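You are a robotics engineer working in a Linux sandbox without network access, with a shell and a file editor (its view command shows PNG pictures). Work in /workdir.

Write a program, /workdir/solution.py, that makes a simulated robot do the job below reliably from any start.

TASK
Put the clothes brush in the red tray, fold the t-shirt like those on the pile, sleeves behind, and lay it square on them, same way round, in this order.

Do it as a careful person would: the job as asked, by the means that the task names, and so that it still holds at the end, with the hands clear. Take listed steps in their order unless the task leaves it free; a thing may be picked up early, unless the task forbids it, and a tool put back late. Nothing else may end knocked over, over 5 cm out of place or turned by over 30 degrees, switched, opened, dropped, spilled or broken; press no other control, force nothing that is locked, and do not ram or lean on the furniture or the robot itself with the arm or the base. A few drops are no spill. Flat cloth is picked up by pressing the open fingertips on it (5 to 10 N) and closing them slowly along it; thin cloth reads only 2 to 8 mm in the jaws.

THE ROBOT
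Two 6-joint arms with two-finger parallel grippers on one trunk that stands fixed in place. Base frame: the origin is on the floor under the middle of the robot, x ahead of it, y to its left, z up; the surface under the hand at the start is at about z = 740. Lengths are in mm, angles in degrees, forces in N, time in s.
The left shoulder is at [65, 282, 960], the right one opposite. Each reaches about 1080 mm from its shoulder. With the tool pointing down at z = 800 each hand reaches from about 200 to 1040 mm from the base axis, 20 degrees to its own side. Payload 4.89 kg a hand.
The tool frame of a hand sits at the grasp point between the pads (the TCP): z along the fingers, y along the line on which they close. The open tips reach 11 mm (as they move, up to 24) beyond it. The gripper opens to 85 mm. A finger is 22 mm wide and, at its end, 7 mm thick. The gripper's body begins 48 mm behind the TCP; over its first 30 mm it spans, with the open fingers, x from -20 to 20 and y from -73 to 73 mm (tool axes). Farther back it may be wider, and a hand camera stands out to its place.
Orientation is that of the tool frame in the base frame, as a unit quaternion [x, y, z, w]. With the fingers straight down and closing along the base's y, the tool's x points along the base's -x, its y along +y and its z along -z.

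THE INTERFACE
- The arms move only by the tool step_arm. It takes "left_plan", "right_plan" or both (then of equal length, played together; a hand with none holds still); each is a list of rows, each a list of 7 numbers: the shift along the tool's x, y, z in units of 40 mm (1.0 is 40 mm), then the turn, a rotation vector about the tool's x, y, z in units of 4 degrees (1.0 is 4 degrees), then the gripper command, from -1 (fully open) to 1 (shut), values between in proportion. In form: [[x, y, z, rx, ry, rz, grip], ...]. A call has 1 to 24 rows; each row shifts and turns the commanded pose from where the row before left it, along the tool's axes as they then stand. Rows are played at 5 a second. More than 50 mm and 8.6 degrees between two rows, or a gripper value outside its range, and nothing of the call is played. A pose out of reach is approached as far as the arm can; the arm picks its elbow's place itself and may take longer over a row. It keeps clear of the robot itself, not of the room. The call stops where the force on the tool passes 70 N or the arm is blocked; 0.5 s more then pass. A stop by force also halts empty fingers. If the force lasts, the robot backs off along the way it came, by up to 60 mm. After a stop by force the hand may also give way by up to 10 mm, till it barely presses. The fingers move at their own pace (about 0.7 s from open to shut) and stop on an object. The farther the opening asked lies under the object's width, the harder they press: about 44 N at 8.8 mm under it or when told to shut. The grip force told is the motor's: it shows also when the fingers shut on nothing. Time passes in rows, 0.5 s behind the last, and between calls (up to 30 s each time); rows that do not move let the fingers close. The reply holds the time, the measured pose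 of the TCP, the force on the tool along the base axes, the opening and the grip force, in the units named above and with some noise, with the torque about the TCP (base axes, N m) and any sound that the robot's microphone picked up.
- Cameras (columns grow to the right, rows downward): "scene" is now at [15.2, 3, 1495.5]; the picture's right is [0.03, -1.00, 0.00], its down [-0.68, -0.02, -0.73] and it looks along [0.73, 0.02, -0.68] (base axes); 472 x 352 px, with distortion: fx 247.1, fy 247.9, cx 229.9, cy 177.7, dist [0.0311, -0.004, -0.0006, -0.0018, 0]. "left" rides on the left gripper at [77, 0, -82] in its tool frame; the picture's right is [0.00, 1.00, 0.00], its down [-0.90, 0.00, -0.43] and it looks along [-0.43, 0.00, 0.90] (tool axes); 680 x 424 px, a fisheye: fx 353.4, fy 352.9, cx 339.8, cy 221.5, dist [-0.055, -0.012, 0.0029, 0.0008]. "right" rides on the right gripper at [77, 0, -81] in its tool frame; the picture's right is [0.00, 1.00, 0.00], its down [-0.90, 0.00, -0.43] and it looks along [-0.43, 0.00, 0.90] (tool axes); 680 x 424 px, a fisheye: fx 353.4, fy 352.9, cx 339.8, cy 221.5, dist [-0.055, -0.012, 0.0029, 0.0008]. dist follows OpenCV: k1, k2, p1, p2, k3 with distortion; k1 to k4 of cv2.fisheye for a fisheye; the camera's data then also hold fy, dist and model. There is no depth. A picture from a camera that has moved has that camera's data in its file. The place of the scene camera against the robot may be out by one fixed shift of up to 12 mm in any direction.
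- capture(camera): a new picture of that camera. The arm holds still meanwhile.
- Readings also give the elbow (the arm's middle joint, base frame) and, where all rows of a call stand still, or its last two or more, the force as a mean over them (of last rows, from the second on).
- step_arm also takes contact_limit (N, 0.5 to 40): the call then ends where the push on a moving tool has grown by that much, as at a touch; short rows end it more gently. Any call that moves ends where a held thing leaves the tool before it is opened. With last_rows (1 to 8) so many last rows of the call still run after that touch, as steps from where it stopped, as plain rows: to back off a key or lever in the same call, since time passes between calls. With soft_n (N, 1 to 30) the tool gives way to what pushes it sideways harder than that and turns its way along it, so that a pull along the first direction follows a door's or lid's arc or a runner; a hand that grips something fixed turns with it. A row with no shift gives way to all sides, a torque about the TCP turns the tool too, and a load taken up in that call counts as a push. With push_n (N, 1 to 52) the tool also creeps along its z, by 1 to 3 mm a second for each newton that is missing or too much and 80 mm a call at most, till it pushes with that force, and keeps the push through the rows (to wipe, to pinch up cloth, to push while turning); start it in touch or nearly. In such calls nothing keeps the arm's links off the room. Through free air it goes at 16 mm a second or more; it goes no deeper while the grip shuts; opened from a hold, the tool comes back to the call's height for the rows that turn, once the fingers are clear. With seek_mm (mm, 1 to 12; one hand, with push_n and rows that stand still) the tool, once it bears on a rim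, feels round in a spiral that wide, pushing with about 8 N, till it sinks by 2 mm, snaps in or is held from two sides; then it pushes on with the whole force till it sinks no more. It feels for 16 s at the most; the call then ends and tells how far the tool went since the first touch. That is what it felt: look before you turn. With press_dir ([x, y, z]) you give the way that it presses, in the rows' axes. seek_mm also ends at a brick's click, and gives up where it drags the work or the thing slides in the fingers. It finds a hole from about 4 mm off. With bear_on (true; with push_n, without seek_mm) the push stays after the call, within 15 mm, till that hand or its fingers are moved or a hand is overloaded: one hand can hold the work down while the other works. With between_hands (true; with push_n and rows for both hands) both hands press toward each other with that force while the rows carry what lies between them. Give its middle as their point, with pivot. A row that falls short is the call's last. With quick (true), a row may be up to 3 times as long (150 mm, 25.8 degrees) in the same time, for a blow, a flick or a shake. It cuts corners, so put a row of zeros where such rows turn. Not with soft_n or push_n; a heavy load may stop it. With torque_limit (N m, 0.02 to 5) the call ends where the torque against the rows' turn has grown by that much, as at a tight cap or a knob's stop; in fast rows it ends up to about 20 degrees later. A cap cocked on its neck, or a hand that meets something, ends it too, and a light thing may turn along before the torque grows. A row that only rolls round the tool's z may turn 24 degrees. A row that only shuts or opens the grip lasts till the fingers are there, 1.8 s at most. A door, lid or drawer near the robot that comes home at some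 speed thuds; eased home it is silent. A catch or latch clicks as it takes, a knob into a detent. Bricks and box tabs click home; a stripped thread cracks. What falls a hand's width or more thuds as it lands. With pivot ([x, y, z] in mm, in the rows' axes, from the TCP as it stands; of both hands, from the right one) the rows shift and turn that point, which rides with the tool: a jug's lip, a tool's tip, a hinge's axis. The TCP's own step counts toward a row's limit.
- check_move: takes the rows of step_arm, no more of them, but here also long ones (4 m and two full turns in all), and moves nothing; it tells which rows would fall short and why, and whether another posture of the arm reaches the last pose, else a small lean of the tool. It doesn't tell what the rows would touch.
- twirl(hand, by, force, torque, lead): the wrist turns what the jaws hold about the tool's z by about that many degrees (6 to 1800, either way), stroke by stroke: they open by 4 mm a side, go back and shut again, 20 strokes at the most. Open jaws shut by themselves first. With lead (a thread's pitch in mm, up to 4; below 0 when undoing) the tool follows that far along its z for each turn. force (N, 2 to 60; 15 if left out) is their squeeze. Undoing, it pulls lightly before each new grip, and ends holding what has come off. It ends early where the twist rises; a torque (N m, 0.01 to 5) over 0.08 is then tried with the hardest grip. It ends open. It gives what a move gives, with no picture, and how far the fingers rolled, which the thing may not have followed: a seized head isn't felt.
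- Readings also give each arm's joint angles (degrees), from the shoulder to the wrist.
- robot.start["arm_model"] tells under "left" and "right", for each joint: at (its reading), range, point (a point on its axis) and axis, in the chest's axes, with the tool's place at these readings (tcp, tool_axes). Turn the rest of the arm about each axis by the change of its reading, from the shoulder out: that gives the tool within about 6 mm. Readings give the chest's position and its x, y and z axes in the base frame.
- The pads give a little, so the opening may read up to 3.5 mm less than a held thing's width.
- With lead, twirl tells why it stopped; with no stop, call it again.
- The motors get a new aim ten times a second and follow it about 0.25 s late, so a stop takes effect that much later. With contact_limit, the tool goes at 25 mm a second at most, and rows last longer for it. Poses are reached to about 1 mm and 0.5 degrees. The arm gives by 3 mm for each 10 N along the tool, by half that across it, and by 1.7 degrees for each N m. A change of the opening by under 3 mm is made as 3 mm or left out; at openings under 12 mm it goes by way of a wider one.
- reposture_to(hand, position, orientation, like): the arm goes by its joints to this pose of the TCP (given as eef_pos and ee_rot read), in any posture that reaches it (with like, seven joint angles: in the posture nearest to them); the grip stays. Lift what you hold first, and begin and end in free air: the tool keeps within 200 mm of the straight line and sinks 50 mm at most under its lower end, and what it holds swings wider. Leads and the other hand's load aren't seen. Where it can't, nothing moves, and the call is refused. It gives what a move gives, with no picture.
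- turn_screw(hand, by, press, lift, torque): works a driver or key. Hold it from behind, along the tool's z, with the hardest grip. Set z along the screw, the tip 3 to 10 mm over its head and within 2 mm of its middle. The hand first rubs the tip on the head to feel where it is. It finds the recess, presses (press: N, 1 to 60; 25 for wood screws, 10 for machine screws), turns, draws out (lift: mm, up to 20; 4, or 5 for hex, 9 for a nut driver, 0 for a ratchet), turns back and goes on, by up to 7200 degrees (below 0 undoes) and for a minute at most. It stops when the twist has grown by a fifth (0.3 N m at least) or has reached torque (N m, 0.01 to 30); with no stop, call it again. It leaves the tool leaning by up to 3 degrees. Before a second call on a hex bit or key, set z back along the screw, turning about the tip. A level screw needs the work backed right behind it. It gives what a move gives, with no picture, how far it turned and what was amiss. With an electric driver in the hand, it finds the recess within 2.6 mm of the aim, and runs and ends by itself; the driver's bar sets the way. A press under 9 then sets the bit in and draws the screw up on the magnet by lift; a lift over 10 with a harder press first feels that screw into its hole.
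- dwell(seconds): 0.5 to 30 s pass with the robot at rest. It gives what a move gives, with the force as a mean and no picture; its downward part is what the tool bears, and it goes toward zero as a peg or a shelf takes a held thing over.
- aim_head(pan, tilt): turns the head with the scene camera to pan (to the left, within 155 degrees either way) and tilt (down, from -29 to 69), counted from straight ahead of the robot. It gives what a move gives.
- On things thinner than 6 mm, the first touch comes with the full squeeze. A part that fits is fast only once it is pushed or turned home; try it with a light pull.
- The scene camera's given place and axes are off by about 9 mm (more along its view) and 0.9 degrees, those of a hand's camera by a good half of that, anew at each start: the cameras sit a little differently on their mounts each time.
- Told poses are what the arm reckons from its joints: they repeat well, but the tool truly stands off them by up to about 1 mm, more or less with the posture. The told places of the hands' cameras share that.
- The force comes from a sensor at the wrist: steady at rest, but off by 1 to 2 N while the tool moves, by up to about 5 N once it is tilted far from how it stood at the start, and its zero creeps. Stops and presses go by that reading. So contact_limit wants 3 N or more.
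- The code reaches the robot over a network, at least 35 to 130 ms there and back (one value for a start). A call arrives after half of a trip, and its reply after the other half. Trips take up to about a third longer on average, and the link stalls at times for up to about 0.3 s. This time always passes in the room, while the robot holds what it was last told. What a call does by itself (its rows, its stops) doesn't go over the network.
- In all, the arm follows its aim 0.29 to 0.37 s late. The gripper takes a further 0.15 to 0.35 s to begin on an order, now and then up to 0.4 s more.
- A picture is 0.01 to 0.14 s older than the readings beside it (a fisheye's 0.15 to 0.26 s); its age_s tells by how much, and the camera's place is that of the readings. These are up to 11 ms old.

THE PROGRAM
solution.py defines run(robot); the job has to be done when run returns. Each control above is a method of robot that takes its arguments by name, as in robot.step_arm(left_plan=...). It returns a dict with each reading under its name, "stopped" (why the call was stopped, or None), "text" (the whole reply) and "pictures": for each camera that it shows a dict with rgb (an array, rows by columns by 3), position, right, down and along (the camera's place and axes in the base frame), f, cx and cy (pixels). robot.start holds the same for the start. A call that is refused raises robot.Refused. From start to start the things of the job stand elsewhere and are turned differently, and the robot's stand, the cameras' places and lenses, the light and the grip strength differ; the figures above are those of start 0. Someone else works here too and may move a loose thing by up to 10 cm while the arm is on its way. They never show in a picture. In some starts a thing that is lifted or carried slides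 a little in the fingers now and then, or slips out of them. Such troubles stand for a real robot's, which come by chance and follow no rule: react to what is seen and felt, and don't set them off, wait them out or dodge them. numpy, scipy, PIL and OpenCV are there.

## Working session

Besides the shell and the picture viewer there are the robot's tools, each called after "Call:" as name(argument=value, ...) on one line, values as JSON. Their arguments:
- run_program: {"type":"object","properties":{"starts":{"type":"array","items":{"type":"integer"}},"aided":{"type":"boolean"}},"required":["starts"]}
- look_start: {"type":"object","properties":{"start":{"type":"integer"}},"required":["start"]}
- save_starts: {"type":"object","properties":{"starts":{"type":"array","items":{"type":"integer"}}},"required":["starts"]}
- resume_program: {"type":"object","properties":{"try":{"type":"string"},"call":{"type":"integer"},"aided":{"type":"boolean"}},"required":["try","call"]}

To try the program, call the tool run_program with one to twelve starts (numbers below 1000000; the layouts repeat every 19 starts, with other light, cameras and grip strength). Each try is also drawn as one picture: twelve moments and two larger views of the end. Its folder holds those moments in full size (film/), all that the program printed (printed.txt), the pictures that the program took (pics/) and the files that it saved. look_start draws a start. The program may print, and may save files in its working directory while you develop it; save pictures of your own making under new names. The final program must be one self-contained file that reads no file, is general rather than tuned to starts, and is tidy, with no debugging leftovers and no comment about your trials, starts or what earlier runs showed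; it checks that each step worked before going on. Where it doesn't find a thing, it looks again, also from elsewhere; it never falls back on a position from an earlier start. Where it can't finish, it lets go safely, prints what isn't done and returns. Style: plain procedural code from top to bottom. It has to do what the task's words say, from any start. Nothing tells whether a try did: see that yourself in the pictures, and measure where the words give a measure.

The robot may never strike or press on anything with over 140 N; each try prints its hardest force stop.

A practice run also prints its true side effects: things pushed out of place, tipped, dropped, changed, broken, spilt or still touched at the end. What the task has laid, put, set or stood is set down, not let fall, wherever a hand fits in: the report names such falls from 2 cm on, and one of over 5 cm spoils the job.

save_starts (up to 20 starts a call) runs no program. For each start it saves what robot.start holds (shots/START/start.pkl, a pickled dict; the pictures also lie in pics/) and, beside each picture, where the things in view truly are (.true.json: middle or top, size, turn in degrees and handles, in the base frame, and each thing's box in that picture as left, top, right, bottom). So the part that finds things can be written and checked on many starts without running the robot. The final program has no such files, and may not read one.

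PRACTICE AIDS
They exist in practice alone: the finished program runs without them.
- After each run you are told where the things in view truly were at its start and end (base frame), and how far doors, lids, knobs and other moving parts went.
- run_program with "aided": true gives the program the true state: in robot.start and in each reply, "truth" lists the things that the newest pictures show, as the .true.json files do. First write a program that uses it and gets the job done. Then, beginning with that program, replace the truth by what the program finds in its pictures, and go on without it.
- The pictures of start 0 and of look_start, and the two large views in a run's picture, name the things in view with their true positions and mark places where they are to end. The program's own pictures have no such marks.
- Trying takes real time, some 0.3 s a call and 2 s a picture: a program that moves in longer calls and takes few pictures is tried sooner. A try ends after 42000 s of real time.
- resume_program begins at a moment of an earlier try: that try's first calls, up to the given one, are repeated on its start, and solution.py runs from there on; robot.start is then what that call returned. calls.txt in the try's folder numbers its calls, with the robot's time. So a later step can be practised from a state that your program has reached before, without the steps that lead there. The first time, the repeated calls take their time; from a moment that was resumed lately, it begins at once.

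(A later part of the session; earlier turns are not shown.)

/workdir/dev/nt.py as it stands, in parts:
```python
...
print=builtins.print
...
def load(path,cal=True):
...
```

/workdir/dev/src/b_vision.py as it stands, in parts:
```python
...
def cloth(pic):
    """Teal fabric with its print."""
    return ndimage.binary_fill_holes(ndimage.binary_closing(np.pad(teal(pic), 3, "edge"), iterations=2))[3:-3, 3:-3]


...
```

```bash
cd /workdir/dev; sed -n 1,300p src/c_job.py
```

```text
# ---------------------------------------------------------------- the brush, the tray and the pile

def survey():
    """Find the things, and calibrate the hands' cameras on the brush and the tray."""
    S["pile"] = search("pile", pile_in, "right", (850, -370))
    for attempt in range(2):
        S["brush"], level = search("brush", brush_in, "right", S["pile"])
        shape = {**BRUSH, **{k: BRUSH[k] + level - PILE_TOP for k in ("top", "foot")}}
        if calibrate("right", brown, shape, S["brush"]):
            break
    see_pile()
    for attempt in range(2):
        S["tray"] = search("tray", tray_in, "left", (800, 430))[0]
        if calibrate("left", red, TRAY, S["tray"]):
            break
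    see_tray()


def grip_brush(h, pose, level):
    """Grip the brush across its back; returns how high the hand is over what the brush lies on."""
    p = vec(*pose[:2], level + 25)
    go({h: (*within(h, p + 80 * Z, tool(square(pose[2])), heading(pose[2] + 90)), gap(72))}, {h: (p + 32 * Z,), "mm": 35})
    go({h: (p,)}, contact_limit=8)
    go({h: (None, None, gap(24)), "rows": 1})
    if not 26 < opening(h) < 50:
        raise Trouble("the brush isn't in the hand")
    return pos(h)[2] - level


def pass_brush(under):
    """Carry the brush low over the table from the right hand's side to the left hand's."""
    p, low = pos("right"), TABLE + under + 22
    go({"right": (p + 18 * Z,), "mm": 18},
       {"right": (vec(672, p[1], p[2] + 18), tool(75)), "mm": 50},
       {"right": (vec(672, max(p[1], -140), low), tool(90)), "mm": 50},
       {"right": (vec(675, 120, low), tool(60)), "mm": 60},
       {"right": (vec(690, 200, low), tool(30)), "mm": 50})
    lower_to_touch("right", TABLE + under)
    let_go("right", 70)


def set_brush_in(tray):
    """Set the brush down in the tray or, if it meets the tray's rim, back where it lay."""
    p = pos("left")
    go({"left": (p + 55 * Z,), "mm": 30}, {"left": (world(tray, 0, 6, p[2] + 55), tool(square(tray[2]))), "mm": 50})
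    lower_to_touch("left", p[2] + 4)
    if pos("left")[2] > p[2] + 26:
        go({"left": (pos("left") + 45 * Z,), "mm": 30}, {"left": (vec(*p[:2], pos("left")[2] + 45),), "mm": 50})
        lower_to_touch("left", p[2])
    let_go("left", 52, 60)


def brush_to_tray():
    spot = S["brush"]
    for attempt in range(10):
        h = "left" if spot[1] > 50 else "right"
        brush, level = search("brush", brush_in, h, spot, 280)
        h = "left" if brush[1] > 50 else "right"
        log("  brush", brush.round(), level, truths("clothes brush"))  # DEV
        go(rest(OTHER[h]))
        try:
            if level == TABLE and off_pile(brush) < 55:
                drag(h, vec(*brush[:2], TABLE + 38), square(brush[2]), SHUT, 45 * unit(vec(*(brush - S["pile"])[:2], 0)), 6)
            elif h == "right":
                pass_brush(grip_brush(h, brush, level))
            else:
                grip_brush(h, brush, level)
                set_brush_in(S["tray"])
        except Trouble as trouble:
            print(f"Looking for the brush again: {trouble}.")
            let_go(h, 72)
        spot = S["brush"] = pos(h)
        if h == "left" and see_tray():
            return
        if h == "right" and spot[1] > 50:
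            go(rest("right"))
    raise Trouble("the brush can't be brought into the tray")


def move_tray(goal):
    """Slide the tray by one of its long walls. Its place is where it is first taken hold of."""
    for wall in (-52, 52) * 3:
        tray = S["tray"]
        try:
            go({"left": (world(tray, 0, wall, 840), tool(tray[2]), gap(32))}, {"left": (world(tray, 0, wall, 803),), "mm": 30})
            go({"left": (world(tray, 0, wall, 783),)}, contact_limit=8)
            go({"left": (None, None, SHUT), "rows": 1})
            if holds("left"):
                S.setdefault("tray_home", tray)
                go({"left": (world(goal, 0, wall, 785), tool(goal[2])), "mm": 50})
        except Trouble as trouble:
            print(f"Looking for the tray again: {trouble}.")
        let_go("left", 32)
        S["tray"] = pos("left")
        see_tray()
        if np.linalg.norm((S["tray"] - goal)[:2]) < 20 and abs(square(S["tray"][2] - goal[2])) < 20:
            return
    raise Trouble("the tray can't be moved")


def return_tray():
    if "tray_home" in S:
        go(rest("right"))
        see_tray()
        move_tray(S["tray_home"])
        del S["tray_home"]


def fetch_pile(shirt):
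    """Press the open fingertips on the pile and slide it beside the shirt, where both hands reach all of it."""
    go(rest("left"))
    pose = see_pile()
    S.setdefault("pile_home", pose)
    clear = [y for y in range(-200, -310, -5) if outside_of(shirt, vec(725, y, pose[2]), PILE["half"]).min() > 14]
    goal = vec(725, max(clear, default=-310))
    for attempt in range(4):
        drag("right", world(pose, 15, 0, PILE["top"]), pose[2], OPEN, vec(*(goal - pose[:2]), 0), 14)
        S["pile"] = vec(*goal, pose[2])
        pose = see_pile()
        if np.linalg.norm(goal - pose[:2]) < 16:
            return
    raise Trouble("the pile can't be moved")


def push_pile(way, half, length):
    """Push the pile with the tips of the open fingers, so low that they don't ride up on its lowest shirt."""
    d, R = heading(way), tool(way, 8)
    p = vec(*S["pile"][:2], TABLE + 4) - (half + 10) * d - 11 * R[:, 2]
    go({"right": (p - 35 * d + 130 * Z, R, OPEN)}, {"right": (p - 35 * d + 20 * Z,), "mm": 40}, {"right": (p - 25 * d,), "mm": 12})
    go({"right": (p + length * d, R), "mm": 16})
    say("pushed")  # DEV
    go({"right": (p + (length - 30) * d + 4 * Z,), "mm": 30}, {"right": (p + (length - 40) * d + 130 * Z,)})
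    S["pile"] = S["pile"] + length * d


def return_pile():
    """Push the pile back to its place along its own axes."""
    if "pile_home" not in S:
        return
    for attempt in range(6):
        a, b = local(S["pile_home"], S["pile"])
        if np.hypot(a, b) < 18 + 4 * attempt:
            del S["pile_home"]
            return
        try:
            if abs(b) > 10:
                push_pile(S["pile"][2] + 90 * np.sign(b), 143, abs(b))
            if a > 10:
                push_pile(S["pile"][2], 186, a + 5)
        except Trouble as trouble:
            print(f"Looking at the pile again: {trouble}.")
            let_go("right", 85)
        see_pile()
    raise Trouble("the pile can't be pushed back")


# ---------------------------------------------------------------- handling cloth

def pinch_axes(h, p, az, tilt=0.0):
    return within(h, p + 58 * Z, tool(az, tilt), heading(az + 90))[1]


def pinch(spots):
    """Press the fingertips on the cloth and close them along it; returns whether all hands hold it.

    spots gives for each hand a point, the azimuth of the ridge to raise, and perhaps a tilt.
    """
    poses = {}
    for h, (p, *lean) in spots.items():
        R = pinch_axes(h, p, *lean)
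        poses[h] = (p - 21 * R[:, 2] + (8 + 11 * np.hypot(R[0, 2], R[1, 2])) * Z, R)
    log("  pinch", {h: (p.round(), round(az)) for h, (p, az, *_) in spots.items()})  # DEV
    go({h: (p + 50 * Z, R, gap(50)) for h, (p, R) in poses.items()}, {**poses, "mm": 30})
    grips = [gap(50)] * 2 + np.linspace(gap(50), SHUT, 4).tolist()
    step({h: [[0, 0, 0, 0, 0, 0, grip] for grip in grips] for h in spots}, push_n=7)
    say("pinched")  # DEV
    return all(holds(h) for h in spots)


def unpinch(*hands):
    go({**{h: (pos(h) + 5 * Z, None, gap(50)) for h in hands}, "rows": 3}, {h: (pos(h) + 60 * Z,) for h in hands})


def carry(h, x, y, z):
    """A pose for a hand that holds cloth, with the pinched ridge pointing at the other hand."""
    return within(h, vec(x, y, z), tool(-90 * SIDE[h]))


def holding(h, p, R):
    """The pose that puts the shut fingertips at p."""
    R = within(h, p - 24 * R[:, 2], R)[1]
    return p - 24 * R[:, 2], R


def stretch(width, x, y, z, mm=100, skew=0):
    """A frame with both hands carrying the cloth this far apart."""
    return {**{h: carry(h, x + skew * SIDE[h], y + 0.5 * width * SIDE[h], z) for h in HANDS}, "mm": mm}


def tighten(most):
    """Move the hands apart till the cloth between them pulls."""
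    way = unit(pos("left") - pos("right"))
    go({**{h: (pos(h) + 0.5 * most * SIDE[h] * way,) for h in HANDS}, "mm": 5}, contact_limit=3)
    say(f"taut {span():.0f}")  # DEV


def lay_down(*hands):
    """Frames in which hands that are low over the table let go of the cloth and rise clear of it."""
    low = {h: vec(*pos(h)[:2], np.clip(TABLE + 60, pos(h)[2] - 50, pos(h)[2])) for h in hands}
    return {**{h: (low[h], None, OPEN) for h in hands}, "rows": 3}, {h: (pos(h) + 100 * Z - 40 * X,) for h in hands}


def withdraw(h):
    """Frames that raise a hand clear of the things and draw it over to its own side, under the other arm."""
    p = vec(*pos(h)[:2], max(pos(h)[2], 900))
    return {h: (p,)}, {h: (vec(p[0], SIDE[h] * max(SIDE[h] * p[1], 100), p[2]),)}


def free_hands():
    """Leave the cloth in one hand at most and take the empty hands out of the way; returns the hand that holds it."""
    step({h: [[0, 0, 0, 0, 0, 0, S["grip"][h]]] * 3 for h in HANDS})
    holder = "right" if holds("right") else "left" if holds("left") else None
    for h in HANDS:
        if h == holder:
            go(*withdraw(h))
        else:
            go({h: (None, None, gap(50)), "rows": 3}, *withdraw(h), rest(h))
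    return holder


def heap(h):
    """Let the shirt down in the middle of the table from the hand that holds it."""
    halfway = 0.5 * (pos(h) + vec(720, 140, 0))
    go({h: carry(h, *halfway[:2], max(pos(h)[2], 1150))}, {h: carry(h, 720, 140, 1570)}, {h: (), "rows": 3},
       {h: carry(h, 770, 120, 1450)}, {h: carry(h, 900, 80, 850)})
    go(*lay_down(h), rest(h))


def pick_up():
    """Pinch the shirt wherever it lies; if it isn't on the table it is on the pile. Returns the hand."""
    for attempt in range(3):
        try:
            spot, h = search("shirt", shirt_in, "right", (780, 0))
        except Trouble:
            spot, h = world(S["pile"], 0, 0, STACK_TOP), "right"
        go(rest(OTHER[h]), {h: hover(h, spot)})
        if pinch({h: (spot, azimuth(spot - arm_base(h)))}):
            return h
        unpinch(h)
    raise Trouble("the shirt can't be picked up")


def start_over():
    """Bring the shirt back to the middle of the table and the pile back to its place."""
    heap(free_hands() or pick_up())
    see_pile()
    return_pile()


# ---------------------------------------------------------------- opening the shirt out

def take_tip(h, az, pic=None):
    """Pinch the tip of the shirt that points away from the azimuth az. The hand already hovers near it."""
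    for attempt in range(4):
        G, shirt, unseen = shirt_map(look(h) if attempt or pic is None else pic)
        tr("tip")  # DEV
        P = G[shirt & can_pinch(h, G)]
        if len(P) < 150:
            go({h: hover(h, pos(h), az, 430)})
            continue
        tip = farthest(P, -heading(az))
        if attempt < 2 and np.linalg.norm(G[unseen] - tip, axis=1).min() < 12:
            go({h: hover(h, tip - 50 * heading(az), az, 300)})
            continue
        inward = unit(P[np.linalg.norm(P - tip, axis=1) < 60].mean(0) - tip)
        if pinch({h: (tip + 24 * inward - 4 * Z, az + np.clip(wrap(azimuth(inward) - az), -40, 40))}):
            return
        go({h: (pos(h) + 30 * Z, None, gap(40))}, {h: hover(h, tip, az)})
    raise Trouble("the shirt's tip can't be pinched")


def take_tail():
    """Hang the shirt from the right hand, draw it out over the table, and pinch its far end with the left."""
    p, y = pos("right"), 140
    go({"right": carry("right", 0.5 * (p[0] + 720), 0.7 * p[1] + 0.3 * y, 1150), "mm": 120},
       {"right": carry("right", 720, y, 1570), **rest("left")})
    length = np.clip(hanging_length(740, 1570) + 30, 300, 780)
    tr(f"hang {length:.0f}")  # DEV
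    go({"right": carry("right", 740, y - 15, TABLE + length + 15), "mm": 130},
       {"right": carry("right", 755, y - 0.6 * length, TABLE + 0.6 * length)},
       {"right": carry("right", 760, y - length - 40, 890), "left": hover("left", vec(750, y - 50), -90)})
    take_tip("left", -90)


def lay_from_both():
    """Hang the shirt between the hands and lay it down away from the robot."""
    width, y = span(), 200.0
    go(stretch(width - 40, 720, 0.3 * (pos("left") + pos("right"))[1], 1000), stretch(width, 660, y, 1380), wait())
    drop = np.clip(hanging_length(670, 1380) + 25, 300, 620)
    tr(f"diagonal {width:.0f} {drop:.0f}")  # DEV
```

```bash
cd /workdir/dev; sed -n 300,560p src/c_job.py; cat src/d_dev.py
```

```text
    tr(f"diagonal {width:.0f} {drop:.0f}")  # DEV
    go(stretch(width, 665, y, TABLE + drop + 10), stretch(width, 990, y, TABLE + max(drop - 290, 130), 70),
       stretch(width - 10, 990, y, TABLE + 130, 70))


def take_sleeves():
    """Pass the shirt's tips between the hands till it lies on its face and each hand holds a sleeve.

    The tip that hangs lowest from a sleeve is a corner of the hem, and the other way round.
    """
    go(rest("left") | {"right": hover("right", vec(800, 0), 0, 330)})
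    for turn in range(6):
        take_tip("right", 0)
        take_tail()
        diagonal = span() > 620
        lay_from_both()
        if diagonal:
            go(*lay_down("left"), {"left": hover("left", vec(750, 170), 0, 350), "mm": 130}, wait())
            pic = look("left")
            tr("laid")  # DEV
            collar = match(pic, NECKLINE, -135, 21, 2.4)
            if collar is not None and not shows_print(pic, collar):
                take_tip("left", collar[2] + 110, pic)
                return
            go(*lay_down("right"), rest("left"))
        else:
            go(*lay_down(*HANDS), rest("left"))
        go({"right": hover("right", vec(750, 90), 0, 330), "mm": 130}, wait())
    raise Trouble("the shirt doesn't open out")


def lay_flat():
    """Hang the shirt by its sleeves and draw it up over the table's front edge, face up, till its hem is on the table."""
    width = span()
    go(stretch(width - 30, 820, FLAT_Y, 1000), stretch(width - 10, 650, FLAT_Y, 1340))
    tighten(max(770 - width, 20))
    width = span() - 10
    look("scene"); tr("sleeves")  # DEV
    if not 630 < width < 745:
        raise Trouble("the shirt doesn't hang by its sleeves")
    path = ((560, 580, 45), (555, 440, 45), (1022, 190, 55), (1066, 100, 40))
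    go(*[stretch(width, x, FLAT_Y, TABLE + height, mm, skew=10) for x, height, mm in path])
    go(*lay_down(*HANDS))


# ---------------------------------------------------------------- folding

def take_cross_fold():
    """Pinch the two side seams where the cross fold is to be; returns how far the hands are turned toward each other."""
    go({**{h: hover(h, vec(720, FLAT_Y + 200 * SIDE[h]), 0, 300) for h in HANDS}, "mm": 130}, wait())
    corners = {h: match(look(h), HEM_CORNERS[h], 0, 24, 3.0) for h in HANDS}
    tr("flat")  # DEV
    if any(corner is None or corner[0] < EDGE - 16 for corner in corners.values()):
        raise Trouble("a corner of the hem isn't seen on the table")
    spots = {h: on_cloth(corners[h], HEM_TO_FOLD, -16 * SIDE[h]) for h in HANDS}
    line = spots["left"] - spots["right"]
    if not 400 < np.linalg.norm(line) < 470:
        raise Trouble("the shirt doesn't lie open")
    for slant in (60, 50, 40, 30, 20):
        turns = {h: azimuth(line) - 90 - slant * SIDE[h] for h in HANDS}
        if all(-pinch_axes(h, spots[h], turns[h])[2, 2] > np.cos(np.radians(29)) for h in HANDS):
            if not pinch({h: (spots[h], turns[h]) for h in HANDS}):
                raise Trouble("the side seams aren't in the hands")
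            return slant
    raise Trouble("the side seams lie too far away")


def fold_across(slant):
    """Lift the shirt by its cross fold and lay it down toward the robot, with the hem under the chest."""
    def at(pose, a, height, mm):
        tips = {h: world(pose, a, SIDE[h] * width / 2, TABLE + height) for h in HANDS}
        return {**{h: holding(h, tips[h], tool(pose[2] - slant * SIDE[h])) for h in HANDS}, "mm": mm}

    line = fingertips("left") - fingertips("right")
    width = np.linalg.norm(line) - 8
    lying = vec(*(fingertips("right") + line / 2)[:2], azimuth(line) - 90)
    go(at(lying, -20, 200, 70), at(HALF_FOLD, 360, LENGTH + 70, 70))
    tighten(60)
    width = np.linalg.norm(fingertips("left") - fingertips("right")) - 8
    look("scene"); tr("across")  # DEV
    path = ((425, LENGTH + 5, 30), (405, 315, 25), (300, 300, 30), (0, 12, 40))
    go(*[at(HALF_FOLD, *point) for point in path])
    back = -heading(HALF_FOLD[2])
    go({**{h: (pos(h) + 8 * back, None, gap(50)) for h in HANDS}, "rows": 3},
       {**{h: (pos(h) + 20 * back + 70 * Z,) for h in HANDS}, "mm": 35},
       rest("right") | {"left": hover("left", world(HALF_FOLD, 150, -40), 0, 400)}, wait())


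def measure_half():
    """Check the half-folded shirt; returns the points that it covers and both ends of its right fold line."""
    pic = look("left")
    tr("half")  # DEV
    chest = print_pose(pic, TABLE + 8, on_pile=False)
    if chest is None:
        raise Trouble("the print isn't seen on top")
    G, shirt, _ = shirt_map(pic, TABLE + 8)
    P = G[shirt]
    right, left = (edge_along(P, world(chest, 0, b, TABLE + 8), -heading(chest[2])) for b in (FOLD_LINE, -FOLD_LINE))
    skew = wrap(azimuth(left - right) - 90 - chest[2])
    chest[2] += skew / 2
    length = DOTS_TO_COLLAR - local((left + right) / 2, chest)[0]
    hem_out = local(P, chest)[:, 0].max() - DOTS_TO_COLLAR
    log("  half: chest", local(chest, HALF_FOLD).round(), (chest[2] - HALF_FOLD[2]).round(1), "skew", skew.round(1), "length", length.round(), "extent", local(P, chest).min(0).round(), local(P, chest).max(0).round())  # DEV
    if abs(length - LENGTH) > 16 or abs(skew) > 6 or hem_out > 10:
        raise Trouble(f"the cross fold is off ({length:.0f} mm long, {skew:.0f} degrees askew, hem {hem_out:.0f} mm out)")
    ends = {"left": world(chest, local(right, chest)[0] + 22, FOLD_LINE), "right": world(chest, DOTS_TO_COLLAR - 90, FOLD_LINE)}
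    return P, ends


def take_fold_line(ends):
    """Pinch all layers at both ends of the right fold line: the left hand at the cross fold, the right by the shoulder."""
    az = azimuth(ends["right"] - ends["left"])
    go({"left": (ends["left"] + vec(-60, 80, 200), tool(az, 22), gap(50)),
        "right": (*within("right", ends["right"] + vec(0, -60, 200), tool(az)), gap(50))})
    spots = {"left": (ends["left"], az, 22), "right": (ends["right"], az)}
    hands = HANDS
    for attempt in range(3):
        pinch({h: spots[h] for h in hands})
        hands = [h for h in HANDS if opening(h) < 4.2]
        if not hands:
            return
        unpinch(*hands)
    raise Trouble("not all layers are in the hands")


def fold_sides():
    """Lay the shirt's left side on the pile face down, turn back over it, and set the right fold on the pile's edge."""
    def at(pose, b, z, mm):
        axes = {"left": tool(pose[2], 10), "right": rot(heading(pose[2]), 15) @ tool(pose[2])}
        return {**{h: holding(h, world(pose, middle - SIDE[h] * length / 2, b, z), axes[h]) for h in HANDS}, "mm": mm}

    pile, middle = S["pile"], -31
    line = fingertips("right") - fingertips("left")
    length = np.linalg.norm(line) - 5
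    lying = vec(*(fingertips("left") + line / 2 - middle * unit(line))[:2], azimuth(line))
    go(at(lying, 10, TABLE + 150, 50), at(lying, -40, TABLE + 420, 70), at(vec(750, -50, -10), 0, PILE_TOP + 550, 70))
    tighten(50)
    length = np.linalg.norm(fingertips("left") - fingertips("right")) - 11
    look("scene"); tr("line")  # DEV
    go(at(pile, -72, PILE_TOP + 545, 40), wait(4))
    for path in (((-68, 499, 20), (82, 372, 40), (198, 253, 30)), ((17 - WIDTH / 2, 12, 35),)):
        go(*[at(pile, b, PILE_TOP + height, mm) for b, height, mm in path])
    out = heading(pile[2] - 90)
    go({**{h: (pos(h) + 14 * out, None, gap(40)) for h in HANDS}, "rows": 3},
       {**{h: (pos(h) + 20 * out + 70 * Z,) for h in HANDS}, "mm": 35}, {"right": (pos("right") + 260 * Z,)})
    go(*withdraw("left"), rest("left"))


def press_flat():
    """Pat the folded shirt down with the open fingertips, row by row, which sets its folds."""
    pile = S["pile"]
    for i, b in enumerate((122, 70, 10, -55, -115)):
        frames = []
        for a in (-138, -28, 82)[::(-1) ** i]:
            above, on = ((world(pile, a, b, PILE_TOP + height), tool(pile[2] + 90), gap(50)) for height in (80, 29))
            frames += [{"right": above}, {"right": on, "rows": 2}, {"right": on, "rows": 2}, {"right": above, "rows": 2}]
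        go(*frames)


def check_stack():
    """Measure the folded shirt against the pile under it."""
    pile = S["pile"]
    pic = view("right", pile[:2] - (70, 0))
    tr("stack")  # DEV
    chest = print_pose(pic, STACK_TOP, on_pile=True)
    if chest is None:
        raise Trouble("the print isn't seen on top of the pile")
    a, b = np.arange(-260, 261, 2.0), np.arange(-220, 221, 2.0)
    stack = largest(sample(cloth(pic), project(pic, patch(pile, a, b, STACK_TOP))))
    A, B = np.meshgrid(a, b, indexing="ij")
    left, right = (np.where(stack, side * B, 0).max(1)[np.abs(a + 15) < 150] for side in (1, -1))
    near = np.where(stack, -A, 0).max(0)[np.abs(b) < 125]
    far = np.where(stack, A, 0).max()
    over = max(left.max() - WIDTH / 2, right.max() - WIDTH / 2, near.max() - 183, far - 180)
    bulge = max(edge.max() - np.median(edge) for edge in (left, right, near))
    shift = local(chest, pile) - (-30, 0)
    turn = wrap(chest[2] - pile[2])
    log("  stack: left", np.median(left), left.max(), "right", np.median(right), right.max(), "near", np.median(near), near.max(), "far", far, "shift", shift.round(), "turn", turn.round(1))  # DEV
    measures = f"{np.abs(shift).max():.0f} mm off centre, {turn:.0f} degrees askew, edges up to {over:.0f} mm out"
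    if over > 19 or bulge > 14 or left.max() + right.max() > WIDTH + 24 or np.abs(shift).max() > 18 or abs(turn) > 5:
        raise Trouble(f"the shirt isn't neat on the pile ({measures})")
    print(f"The shirt lies folded on the pile: {measures}.")


def fold_shirt():
    stage("take_sleeves")  # DEV
    take_sleeves()
    stage("lay_flat")  # DEV
    lay_flat()
    stage("cross fold")  # DEV
    fold_across(take_cross_fold())
    shirt, ends = measure_half()
    stage("fetch_pile")  # DEV
    fetch_pile(shirt)
    take_fold_line(ends)
    stage("fold_sides")  # DEV
    fold_sides()
    look("scene"); tr("unpressed")  # DEV
    press_flat()
    check_stack()


def fold_till_neat():
    for attempt in range(10):
        try:
            if attempt:
                start_over()
            fold_shirt()
            return
        except Trouble as trouble:
            print(f"The shirt isn't done yet: {trouble}.")
            say("TROUBLE"); look("scene"); tr("trouble"); give_up_early(attempt)  # DEV
    raise Trouble("the shirt doesn't come out neat")


# ---------------------------------------------------------------- the job

def clear_hands():
    """Put down what the hands still hold, and take them out of the way."""
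    holder = free_hands()
    if holder:
        heap(holder)


def check_brush():
    if not see_tray():
        brush_to_tray()


def run(robot):
    S.clear()
    S.update(robot=robot, reply=robot.start, grip={h: OPEN for h in HANDS}, mount={})
    undone = ["the brush isn't in the tray", "the shirt isn't neatly folded on the pile"]
    try:
        survey()
        brush_to_tray()
        undone.pop(0)
        move_tray(TRAY_ASIDE)
        fold_till_neat()
        undone.pop(0)
    except Trouble as trouble:
        print(f"Giving up: {trouble}.")
    closing = [(clear_hands, "the hands aren't clear"), (return_pile, "the pile isn't back in its place"),
               (return_tray, "the tray isn't back in its place")]
    if not undone:
        closing.append((check_brush, "the brush isn't in the tray"))
    for action, failure in closing + closing[:1]:
        stage(action.__name__)  # DEV
        try:
            action()
        except Trouble as trouble:
            undone.append(f"{failure} ({trouble})")
    look("scene"); tr("end")  # DEV
    print("Not done: " + "; ".join(undone) + "." if undone else "Done.")


import time, builtins
T0 = time.time()
np.set_printoptions(suppress=True, linewidth=200)


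def log(*a):
    with open("log.txt", "a") as f:
        f.write(" ".join(str(x) for x in a) + "\n")


def print(*a):
    log(">>", *a)
    builtins.print(*a)


def truths(name):
    return [(t["centre"], square(t["yaw"] + 90)) for t in S.get("truth") or [] if t["name"] == name]


def say(tag):
    r = S["reply"]
    log(f"[{tag}] clock {r['clock']}", *(f"| {h[0]} {r[h+'_eef_pos']} F {r[h+'_wrist_force']} o {r[h+'_opening']}" for h in HANDS), r["stopped"] or "")


def tr(tag):
    for t in S.get("truth") or []:
        if t["name"] == "teal t-shirt":
            f = lambda k: np.round(t[k]).astype(int).tolist()
            log("  truth", tag, "H1 H2 S1 S2", f("own_corners"), "neck", f("neck"), "open", t["lies_open"], "top", t["top_z"], "corners", f("corners"))


def stage(name):
    log("STEP", name, "clock", S["reply"]["clock"], "real", round(time.time() - T0))


def give_up_early(attempt):
    if attempt >= 2 or time.time() - T0 > 3300:
        raise Trouble("dev limit")
```

```bash
cd /workdir/dev; python3 turns.py '032_*'; cat turns.py; cat last.py; ls /workdir/runs | tail -20; grep -n "hang\|STEP\|>>\|pinch" /workdir/runs/032_start15/log.txt | cut -c1-200 | head -80
```

```text
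== 032_start1 
  hang 427 (true 389 S1) R N:302 L S1:48+H2:51 span 323 
  hang 647 (true 698 H2) R S2:52 L H2:24 span 646 rms1.7 
  hang 757 (true 755 H1) R S1:13 L H1:30 span 747 rms1.9 SLEEVES rms0.9 rms1.0 hem 648 667 
  >> The shirt isn't done yet: the hold is lost. 
  hang 513 (true 544 S2) R S1:202 L S2:19 span 503 
  hang 726 (true 743 S1) R H1:35 L S1:26 span 727 rms3.1 
  hang 699 (true 718 H2) R S2:21 L S1:17 span 644 rms5.3 
  hang 688 (true 603 N) R H2:207 L N:42 span 630 rms4.7 
  hang 563 (true 517 N) R H2:98 L N:30 span 485 
  hang 780 (true 782 H1) R S1:27 L H1:30 span 680 rms1.5 SLEEVES rms1.3 rms1.4 hem 663 642 half 365 
  >> The shirt lies folded on the pile: 5 mm off centre, -2 degrees askew, edges up to 9 mm  
  >> Looking at the pile again: stopped in row 20 (right hand): the force on the tool passed 
  >> Done.
== 032_start10 
  hang 386 (true 363 H2) R N:289 L H2:61 span 333 
  hang 723 (true 708 H1) R S1:26 L H1:27 span 733 rms1.2 SLEEVES rms1.0 rms1.0 hem 648 679 half 372 
  >> The shirt lies folded on the pile: 7 mm off centre, -0 degrees askew, edges up to 6 mm  
  >> Looking at the pile again: stopped in row 19 (right hand): the force on the tool passed 
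  >> Done.
== 032_start12 
  hang 732 (true 708 H1) R S1:19 L H1:49 span 703 rms0.9 SLEEVES rms1.0 rms1.1 hem 633 633 half 348 
  >> The shirt isn't done yet: the hold is lost. 
  >> Looking at the pile again: stopped in row 19 (right hand): the force on the tool passed 
  hang 659 (true 658 H2) R S2:93 L H2:27 span 573 
  hang 780 (true 780 S1) R H1:21 L S1:37 span 743 rms3.2 
  hang 723 (true 730 H2) R S2:17 L H2:29 span 649 rms4.6 
  hang 780 (true 771 S1) R H1:31 L S1:23 span 753 rms5.1 
  hang 689 (true 733 H2) R S2:30 L H2:27 span 702 rms1.4 
  hang 515 (true 510 S2) R H1:22 L S2:25 span 489 
  >> The shirt isn't done yet: the shirt doesn't open out. 
  >> Giving up: dev limit. 
  >> Not done: the shirt isn't neatly folded on the pile.
== 032_start15 
  hang 780 (true 360 S1) 
  >> The shirt isn't done yet: the shirt's tip can't be pinched. 
  hang 530 (true 536 S2) R H2:157 L S2:26 span 547 
  hang 748 (true 731 H1) R S1:18 L H1:28 span 653 rms4.0 
  hang 780 (true 774 S2) R H2:27 L S2:33 span 715 rms3.2 
  hang 678 (true 733 H1) R S1:19 L S2:19+H1:24 span 644 rms4.8 
  hang 780 (true 781 S2) R H2:16 L N:41 span 704 rms4.5 
  hang 696 (true 716 S1) R H1:30 L N:53 span 683 rms2.6 
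  >> The shirt isn't done yet: the shirt doesn't open out. 
  >> Giving up: dev limit. 
  >> Not done: the shirt isn't neatly folded on the pile.
== 032_start16 
  >> Looking for the brush again: the brush isn't in the hand. 
  hang 396 (true 369 H2) R N:282 L H2:27 span 346 
  hang 648 (true 720 H1) R S1:13 L S2:26+H1:76 span 646 rms3.6 
  hang 689 (true 673 H1) R N:56 L H1:43 span 664 rms5.0 
  hang 780 (true 763 H2) R S2:7 L H2:25 span 722 rms1.9 
  hang 760 (true 771 H1) R S1:38 L H1:32 span 714 rms0.7 SLEEVES rms0.9 rms0.9 hem 656 638 half 358 
  >> The shirt lies folded on the pile: 4 mm off centre, -2 degrees askew, edges up to 9 mm  
  >> Looking at the pile again: stopped in row 20 (right hand): the force on the tool passed 
  >> Looking at the pile again: stopped in row 12 (right hand): the force on the tool passed 
  >> Done.
== 032_start7 
  hang 424 (true 385 S1) R N:292 L H2:30 span 368 
  hang 749 (true 737 H1) R S1:20 L H1:31 span 730 rms1.9 SLEEVES rms0.8 rms1.0 hem 682 692 
  >> The shirt isn't done yet: the side seams lie too far away. 
  hang 586 (true 619 S1) R H1:85 L S1:21 span 634 rms2.7 
  hang 640 (true 703 H2) R S2:86 L H2:30 span 677 rms1.0 
  hang 780 (true 756 H1) R S1:22 L H1:35 span 746 rms1.3 SLEEVES rms1.1 rms1.1 hem 660 656 half 359 
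  >> The shirt lies folded on the pile: 4 mm off centre, -1 degrees askew, edges up to 2 mm  
  >> Done.
import sys,re,glob,numpy as np
N=['H1','H2','S1','S2','N']
def pts(l):
    m=re.search(r'S2 (\[\[.*?\]\]) neck (\[.*?\])',l); return np.array(eval(m[1])+[eval(m[2])],float)
def who(P,p):
    d=np.linalg.norm(P-p,axis=1); return '+'.join(f'{N[i]}:{d[i]:.0f}' for i in np.argsort(d)[:2] if d[i]<110 or i==d.argmin())
for pat in sys.argv[1:]:
  for run in sorted(glob.glob(f'/workdir/runs/{pat}')):
    out=[f'== {run[14:]}']
    for l in open(run+'/log.txt'):
        if 'truth hang' in l:
            P=pts(l); L=l.split()[2]; out.append(f'\n  hang {L if L!="H1" else ""} (true {1570-P[:,2].min():.0f} {N[P[:,2].argmin()]})')
        if 'truth diagonal' in l:
            P=pts(l); w=float(l.split()[2]); out.append(f'R {who(P,[660,200-w/2,1356])} L {who(P,[660,200+w/2,1356])} span {w:.0f}')
        if l.startswith('  match'): out.append('rms'+l.split()[-1])
        if 'truth sleeves' in l: out.append('SLEEVES')
        if 'truth flat' in l: P=pts(l); out.append(f'hem {P[0,0]:.0f} {P[1,0]:.0f}')
        if 'half:' in l: out.append('half '+re.search(r'length (\d+)',l)[1])
        if l.startswith('>>'): out.append('\n  '+l.strip()[:90])
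    print(*out)
import sys,glob,os
from tools import *
# last.py cols scale run:from:to ...
cols=int(sys.argv[1]); sc=float(sys.argv[2]); ims=[]
for a in sys.argv[3:]:
    r,i,j=(a.split(':')+['',''])[:3]
    fs=sorted(glob.glob(f'/workdir/runs/{r}/pics/*.png'))
    for f in fs[int(i) if i else None:int(j) if j else None]:
        n=os.path.basename(f)[:-4]; im=cv2.imread(f)
        if 'scene' not in n: im=im[::-1,::-1]
        k=sc*(424/352 if 'scene' in n else 1)
        im=cv2.resize(im,None,fx=k,fy=k,interpolation=cv2.INTER_AREA)
        cv2.putText(im,r[4:]+' '+n,(3,12),0,0.45,(0,255,255),1); ims.append(im)
cv2.imwrite('/workdir/v/a.png',tile(ims,cols))
028_start16
029_start2
030_start2
031_start2
032_start1
032_start10
032_start12
032_start15
032_start16
032_start7
033_start16
033_start3
034_start16
034_start3
034_start6
034_start7
035_start16
035_start3
035_start6
035_start7
28:   rows 1 quick False clock 50.5 miss 12 stopped in row 1 (right hand): the force on the tool changed by as much as was asked; the commanded pose now lies on the row's line, as far along as the too
38:   rows 2 quick False clock 70.6 miss 12 stopped in row 2 (left hand): the force on the tool changed by as much as was asked; the commanded pose now lies on the row's line, as far along as the tool
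49:STEP take_sleeves clock 87.3 real 87
52:  pinch {'right': (array([781., -26., 740.]), -9)}
54:[pinched] clock 96.0 | l [560.1, 520.2, 1080.3] F [0.5, 0.2, -0.2] o 84.8 | r [782.3, -25.4, 787.9] F [0.0, 0.3, 7.5] o 6.5 
56:  truth hang 780 H1 H2 S1 S2 [[780, 215, 1278], [703, 105, 1213], [721, 178, 1210], [821, 211, 1244]] neck [764, 136, 1281] open 0.09 top 1591.0 corners [[736, 75, 1325], [850, 99, 1287], [773, 270
66:>> The shirt isn't done yet: the shirt's tip can't be pinched.
75:STEP take_sleeves clock 127.8 real 745
78:  pinch {'right': (array([760., 126., 740.]), -5)}
80:[pinched] clock 135.3 | l [559.8, 520.4, 1079.9] F [0.3, 0.5, 0.3] o 85.3 | r [761.7, 128.2, 770.7] F [0.4, 0.6, 5.7] o 7.3 
82:  truth hang 530 H1 H2 S1 S2 [[691, 145, 1373], [741, 165, 1437], [746, 127, 1066], [771, 218, 1034]] neck [801, 109, 1049] open 0.09 top 1593.0 corners [[796, 70, 1114], [904, 193, 1058], [710, 30
85:  pinch {'left': (array([772., 111., 740.]), -74)}
87:[pinched] clock 153.5 | l [771.9, 110.0, 766.7] F [-0.2, 1.4, 6.5] o 6.5 | r [764.0, -423.9, 885.0] F [-0.5, 0.8, -0.7] o 4.9 
94:  pinch {'right': (array([705.,  65., 740.]), 14)}
96:[pinched] clock 172.2 | l [560.9, 521.0, 1082.4] F [0.4, 0.3, 0.1] o 85.3 | r [706.5, 66.2, 766.9] F [0.5, -1.2, 7.1] o 4.1 
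98:  truth hang 748 H1 H2 S1 S2 [[737, 169, 839], [760, 185, 1064], [735, 132, 1556], [793, 292, 938]] neck [695, 131, 1254] open 0.09 top 1582.0 corners [[844, 128, 1040], [884, 267, 1011], [811, 310
101:  pinch {'left': (array([692.,  -4., 740.]), -86)}
103:[pinched] clock 185.8 | l [694.4, -4.0, 769.7] F [1.8, -0.4, 7.8] o 6.8 | r [761.3, -643.1, 887.0] F [-0.5, 1.1, -0.8] o 3.5 
113:  pinch {'right': (array([742., 279., 740.]), -28)}
115:[pinched] clock 217.3 | l [560.8, 520.0, 1080.7] F [0.2, 0.1, -0.1] o 84.8 | r [745.0, 285.1, 763.9] F [-2.2, 1.8, 9.3] o 4.1 
117:  truth hang 780 H1 H2 S1 S2 [[847, 156, 1131], [746, 134, 1549], [791, 64, 1036], [690, 191, 796]] neck [738, 102, 877] open 0.08 top 1566.0 corners [[791, 16, 1041], [865, 134, 833], [694, 203, 
120:  pinch {'left': (array([687.,  24., 740.]), -77)}
122:[pinched] clock 230.5 | l [688.1, 23.8, 766.5] F [-1.4, 1.5, 8.5] o 3.5 | r [763.9, -677.0, 888.3] F [-0.6, 0.6, -0.3] o 3.5 
132:  pinch {'right': (array([697., 108., 740.]), 10)}
134:[pinched] clock 256.1 | l [558.9, 518.6, 1078.4] F [-0.2, 0.2, 0.0] o 84.8 | r [697.0, 107.8, 766.9] F [0.1, -0.6, 7.4] o 6.5 
136:  truth hang 678 H1 H2 S1 S2 [[805, 217, 837], [783, 96, 1070], [746, 137, 1552], [778, 293, 934]] neck [689, 136, 1254] open 0.09 top 1580.0 corners [[695, 94, 1320], [881, 201, 957], [823, 305, 
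139:  pinch {'left': (array([726.,  63., 740.]), -72)}
141:[pinched] clock 270.2 | l [726.1, 60.4, 768.0] F [-1.2, 1.2, 7.9] o 5.7 | r [763.4, -571.2, 885.8] F [-1.0, 0.7, -0.6] o 3.5 
151:  pinch {'right': (array([742., 275., 740.]), -31)}
153:[pinched] clock 298.1 | l [558.2, 518.5, 1079.8] F [-0.1, 0.8, 0.0] o 85.3 | r [740.3, 281.1, 763.6] F [-1.8, 0.7, 5.6] o 1.9 
155:  truth hang 780 H1 H2 S1 S2 [[849, 218, 1126], [756, 132, 1544], [766, 143, 1022], [623, 220, 789]] neck [856, 161, 864] open 0.12 top 1566.0 corners [[740, 66, 1050], [875, 225, 831], [789, 301,
158:  pinch {'left': (array([745.,  12., 740.]), -105)}
160:[pinched] clock 315.6 | l [744.7, 12.0, 766.3] F [-1.3, -0.7, 6.4] o 3.2 | r [763.0, -680.3, 890.7] F [-0.5, 0.8, -0.1] o 1.9 
170:  pinch {'right': (array([708.,  53., 740.]), 14)}
172:[pinched] clock 336.2 | l [560.4, 519.9, 1080.6] F [0.4, -0.3, -0.2] o 85.3 | r [709.3, 54.3, 766.5] F [-0.7, -0.2, 7.0] o 5.1 
174:  truth hang 696 H1 H2 S1 S2 [[747, 131, 1549], [686, 134, 1175], [796, 199, 854], [765, 125, 1055]] neck [693, 289, 924] open 0.08 top 1579.0 corners [[715, 96, 1058], [853, 132, 861], [797, 283,
177:  pinch {'left': (array([739.,  77., 740.]), -83)}
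179:[pinched] clock 348.9 | l [740.8, 77.7, 766.2] F [0.8, 1.1, 6.1] o 4.1 | r [754.3, -594.3, 887.7] F [-0.8, 1.0, -0.3] o 4.1 
188:>> The shirt isn't done yet: the shirt doesn't open out.
191:>> Giving up: dev limit.
192:STEP clear_hands clock 363.2 real 3368
195:STEP return_pile clock 371.4 real 3372
196:STEP return_tray clock 371.4 real 3372
207:STEP clear_hands clock 386.5 real 3408
211:>> Not done: the shirt isn't neatly folded on the pile.
```

```bash
cd /workdir/dev; ls /workdir/runs/032_start15/pics | grep png | head -50 | tr '\n' ' '; python3 last.py 3 0.8 032_start15:17:26
```

```text
000_left.png 000_right.png 000_scene.png 002_right.png 004_right.png 007_right.png 009_right.png 012_right.png 014_right.png 016_right.png 019_right.png 021_left.png 023_left.png 026_left.png 028_left.png 030_left.png 033_left.png 035_left.png 037_right.png 052_left.png 064_left.png 074_left.png 076_right.png 082_scene.png 084_left.png 087_left.png 089_left.png 091_left.png 093_scene.png 102_right.png 104_right.png 109_scene.png 111_left.png 116_scene.png 121_right.png 125_scene.png 127_left.png 132_scene.png 135_left.png 139_right.png 144_scene.png 146_left.png 151_scene.png 154_left.png 157_right.png 162_scene.png 164_left.png 169_scene.png 172_left.png 175_right.png 
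```

View /workdir/v/a.png

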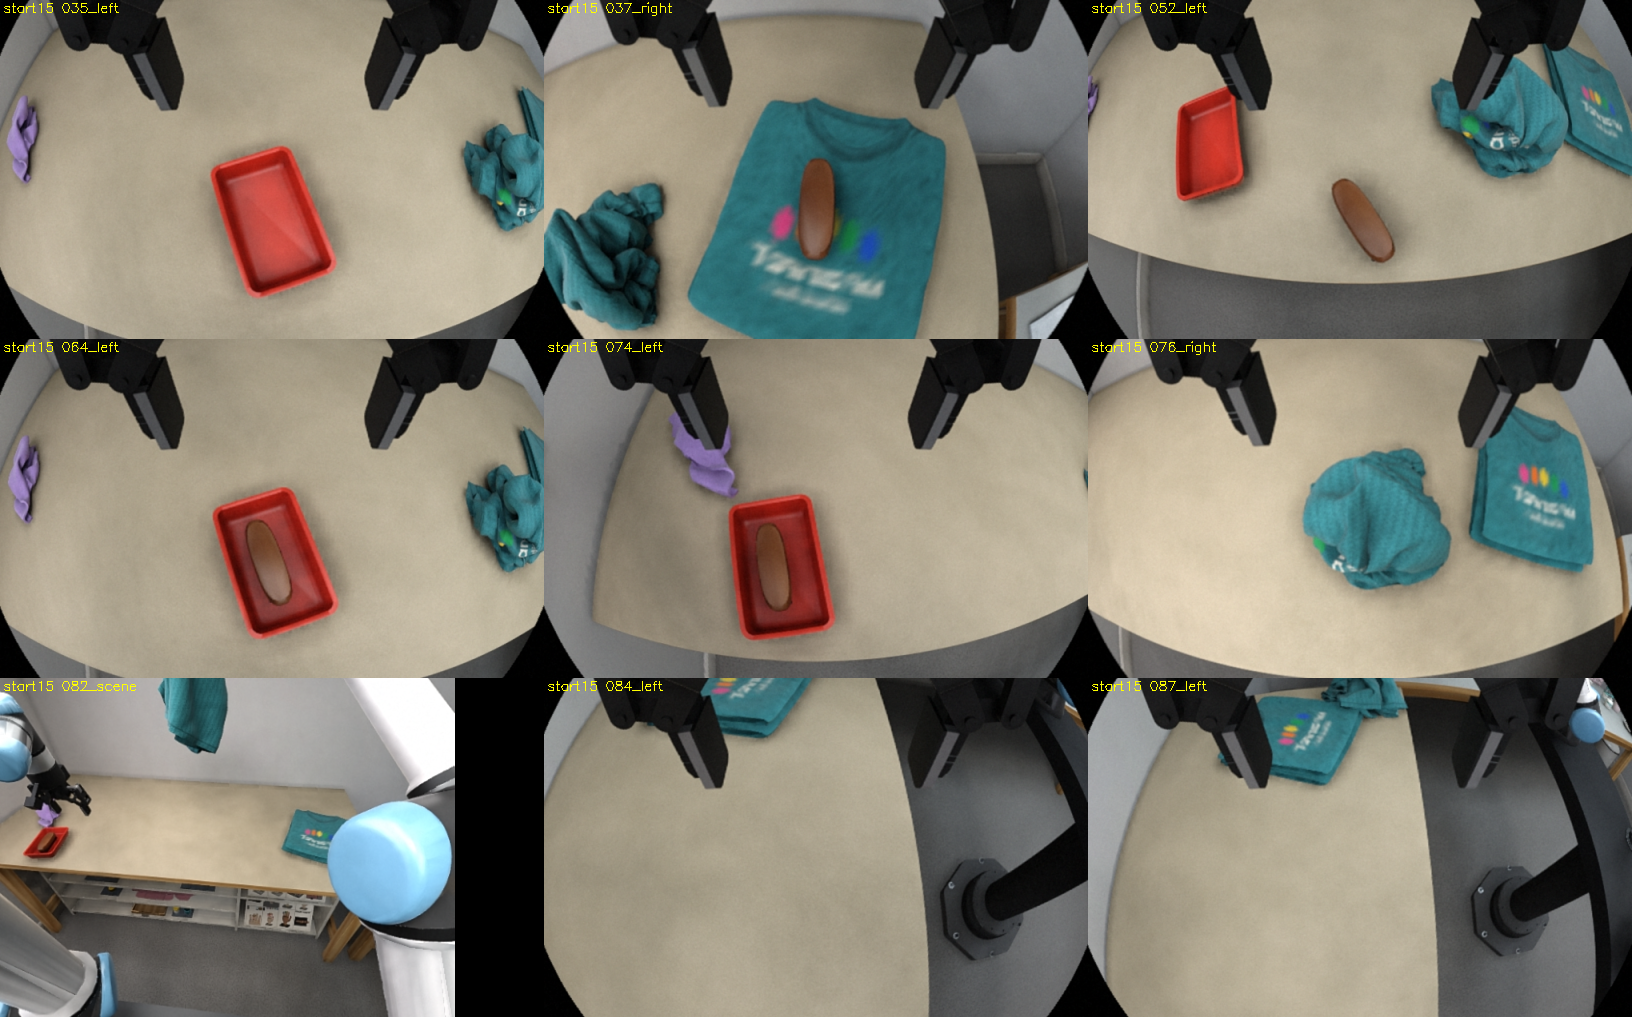

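```bash
cd /workdir/dev; cat nt.py; cat > /tmp/h.py <<'E'
import sys; sys.path.insert(0,'/workdir/dev')
from nt import *
pic=load('032_start15:82')
hue,sat,val=pic['hsv']
m=cloth(pic)
lab,n=ndimage.label(ndimage.binary_opening(m,iterations=2))
for i in range(1,n+1):
    k=lab==i; v,u=np.nonzero(k); print(k.sum(),u.mean().round(),v.mean().round(),np.median(hue[k]),np.median(sat[k]),np.median(val[k]))
E
python3 /tmp/h.py
```

```text
"""Tools on top of the new source."""
import json, os, glob, builtins
for _f in ('a_head','b_vision','c_job','d_dev'):
    exec(''.join(l for l in open(f'/workdir/dev/src/{_f}.py') if not l.rstrip().endswith('# FINAL')))
print=builtins.print
def log(*a): builtins.print(*a)
S.update(mount={}, grip={h:OPEN for h in HANDS})
def prepare(d,h,o=85,mount=None):
    for k in ('position','right','down','along','dist'): d[k]=np.array(d[k],float)
    if d['model']=='fisheye':
        y=d['right']; z=unit(0.9026*d['along']-0.4305*d['down']); x=np.cross(y,z)
        R=np.stack([x,y,z],1)
        S['reply']={h+'_eef_pos':d['position']-R@vec(77,0,-82),h+'_ee_rot':Rot.from_matrix(R).as_quat(),h+'_opening':o}
        if mount is not None:
            d['position'],T=remount(d,mount)
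            for k in ('right','down','along'): d[k]=T@d[k]
    d["smooth"] = cv2.GaussianBlur(d["rgb"].astype(np.float32) / 255, (0, 0), 0.8)
    d["hsv"] = cv2.split(cv2.cvtColor(d["smooth"], cv2.COLOR_RGB2HSV))
    if d['model']=='fisheye': d['hidden']=hidden_by(h,d)
    return d
def load(path,cal=True):
    if not os.path.exists(path) and ':' in path:
        r,n=path.split(':'); path=glob.glob(f'/workdir/runs/{r}/pics/{int(n):03d}_*.png')[0]
    path = path.replace('.png','')
    d = json.load(open(path+'.json'))
    d['rgb']=cv2.imread(path+'.png')[...,::-1].copy()
    h='left' if 'left' in os.path.basename(path) else 'right'
    o=85; m=None
    if d['model']=='fisheye':
        run=os.path.dirname(os.path.dirname(path))
        if os.path.exists(run+'/tools.txt') and '000_' not in os.path.basename(path):
            fs=[f[:-4] for f in sorted(glob.glob(run+'/pics/*.png')) if 'scene' not in f and '/000_' not in f]
            os_=[float(l.split()[1]) for l in open(run+'/tools.txt')]
            fs=fs[len(fs)-len(os_):]
            if path in fs: o=os_[fs.index(path)]
        if cal and os.path.exists(run+'/log.txt'):
            for l in open(run+'/log.txt'):
                if l.startswith('calibrated '+h):
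                    m=np.array(l[l.index('[')+1:l.index(']')].split(),float)[:6]
    return prepare(d,h,o,m)
def ortho(pic,z=740,x0=400,x1=1400,y0=-700,y1=700,mm=2.0):
    X,Y=np.meshgrid(np.arange(x1,x0,-mm),np.arange(y1,y0,-mm),indexing='ij')
    uv=project(pic,np.stack([X,Y,np.full_like(X,z)],-1)).astype(np.float32)
    return cv2.remap(pic['rgb'],uv[...,0],uv[...,1],cv2.INTER_CUBIC)
def save(path,im): cv2.imwrite(path,np.ascontiguousarray(im[...,::-1]))
def tile(ims,cols):
    h=max(i.shape[0] for i in ims); w=max(i.shape[1] for i in ims)
    ims=[np.pad(i,((0,h-i.shape[0]),(0,w-i.shape[1]),(0,0))) for i in ims]
    while len(ims)%cols: ims.append(np.zeros_like(ims[0]))
    return np.vstack([np.hstack(ims[r:r+cols]) for r in range(0,len(ims),cols)])
4320 203.0 34.0 184.6821 0.5816634 0.35889292
4540 426.0 164.0 185.80676 0.28799832 0.99881953
2202 323.0 163.0 184.69168 0.5153811 0.47863388
27 194.0 242.0 189.86719 0.4243163 0.207544
```

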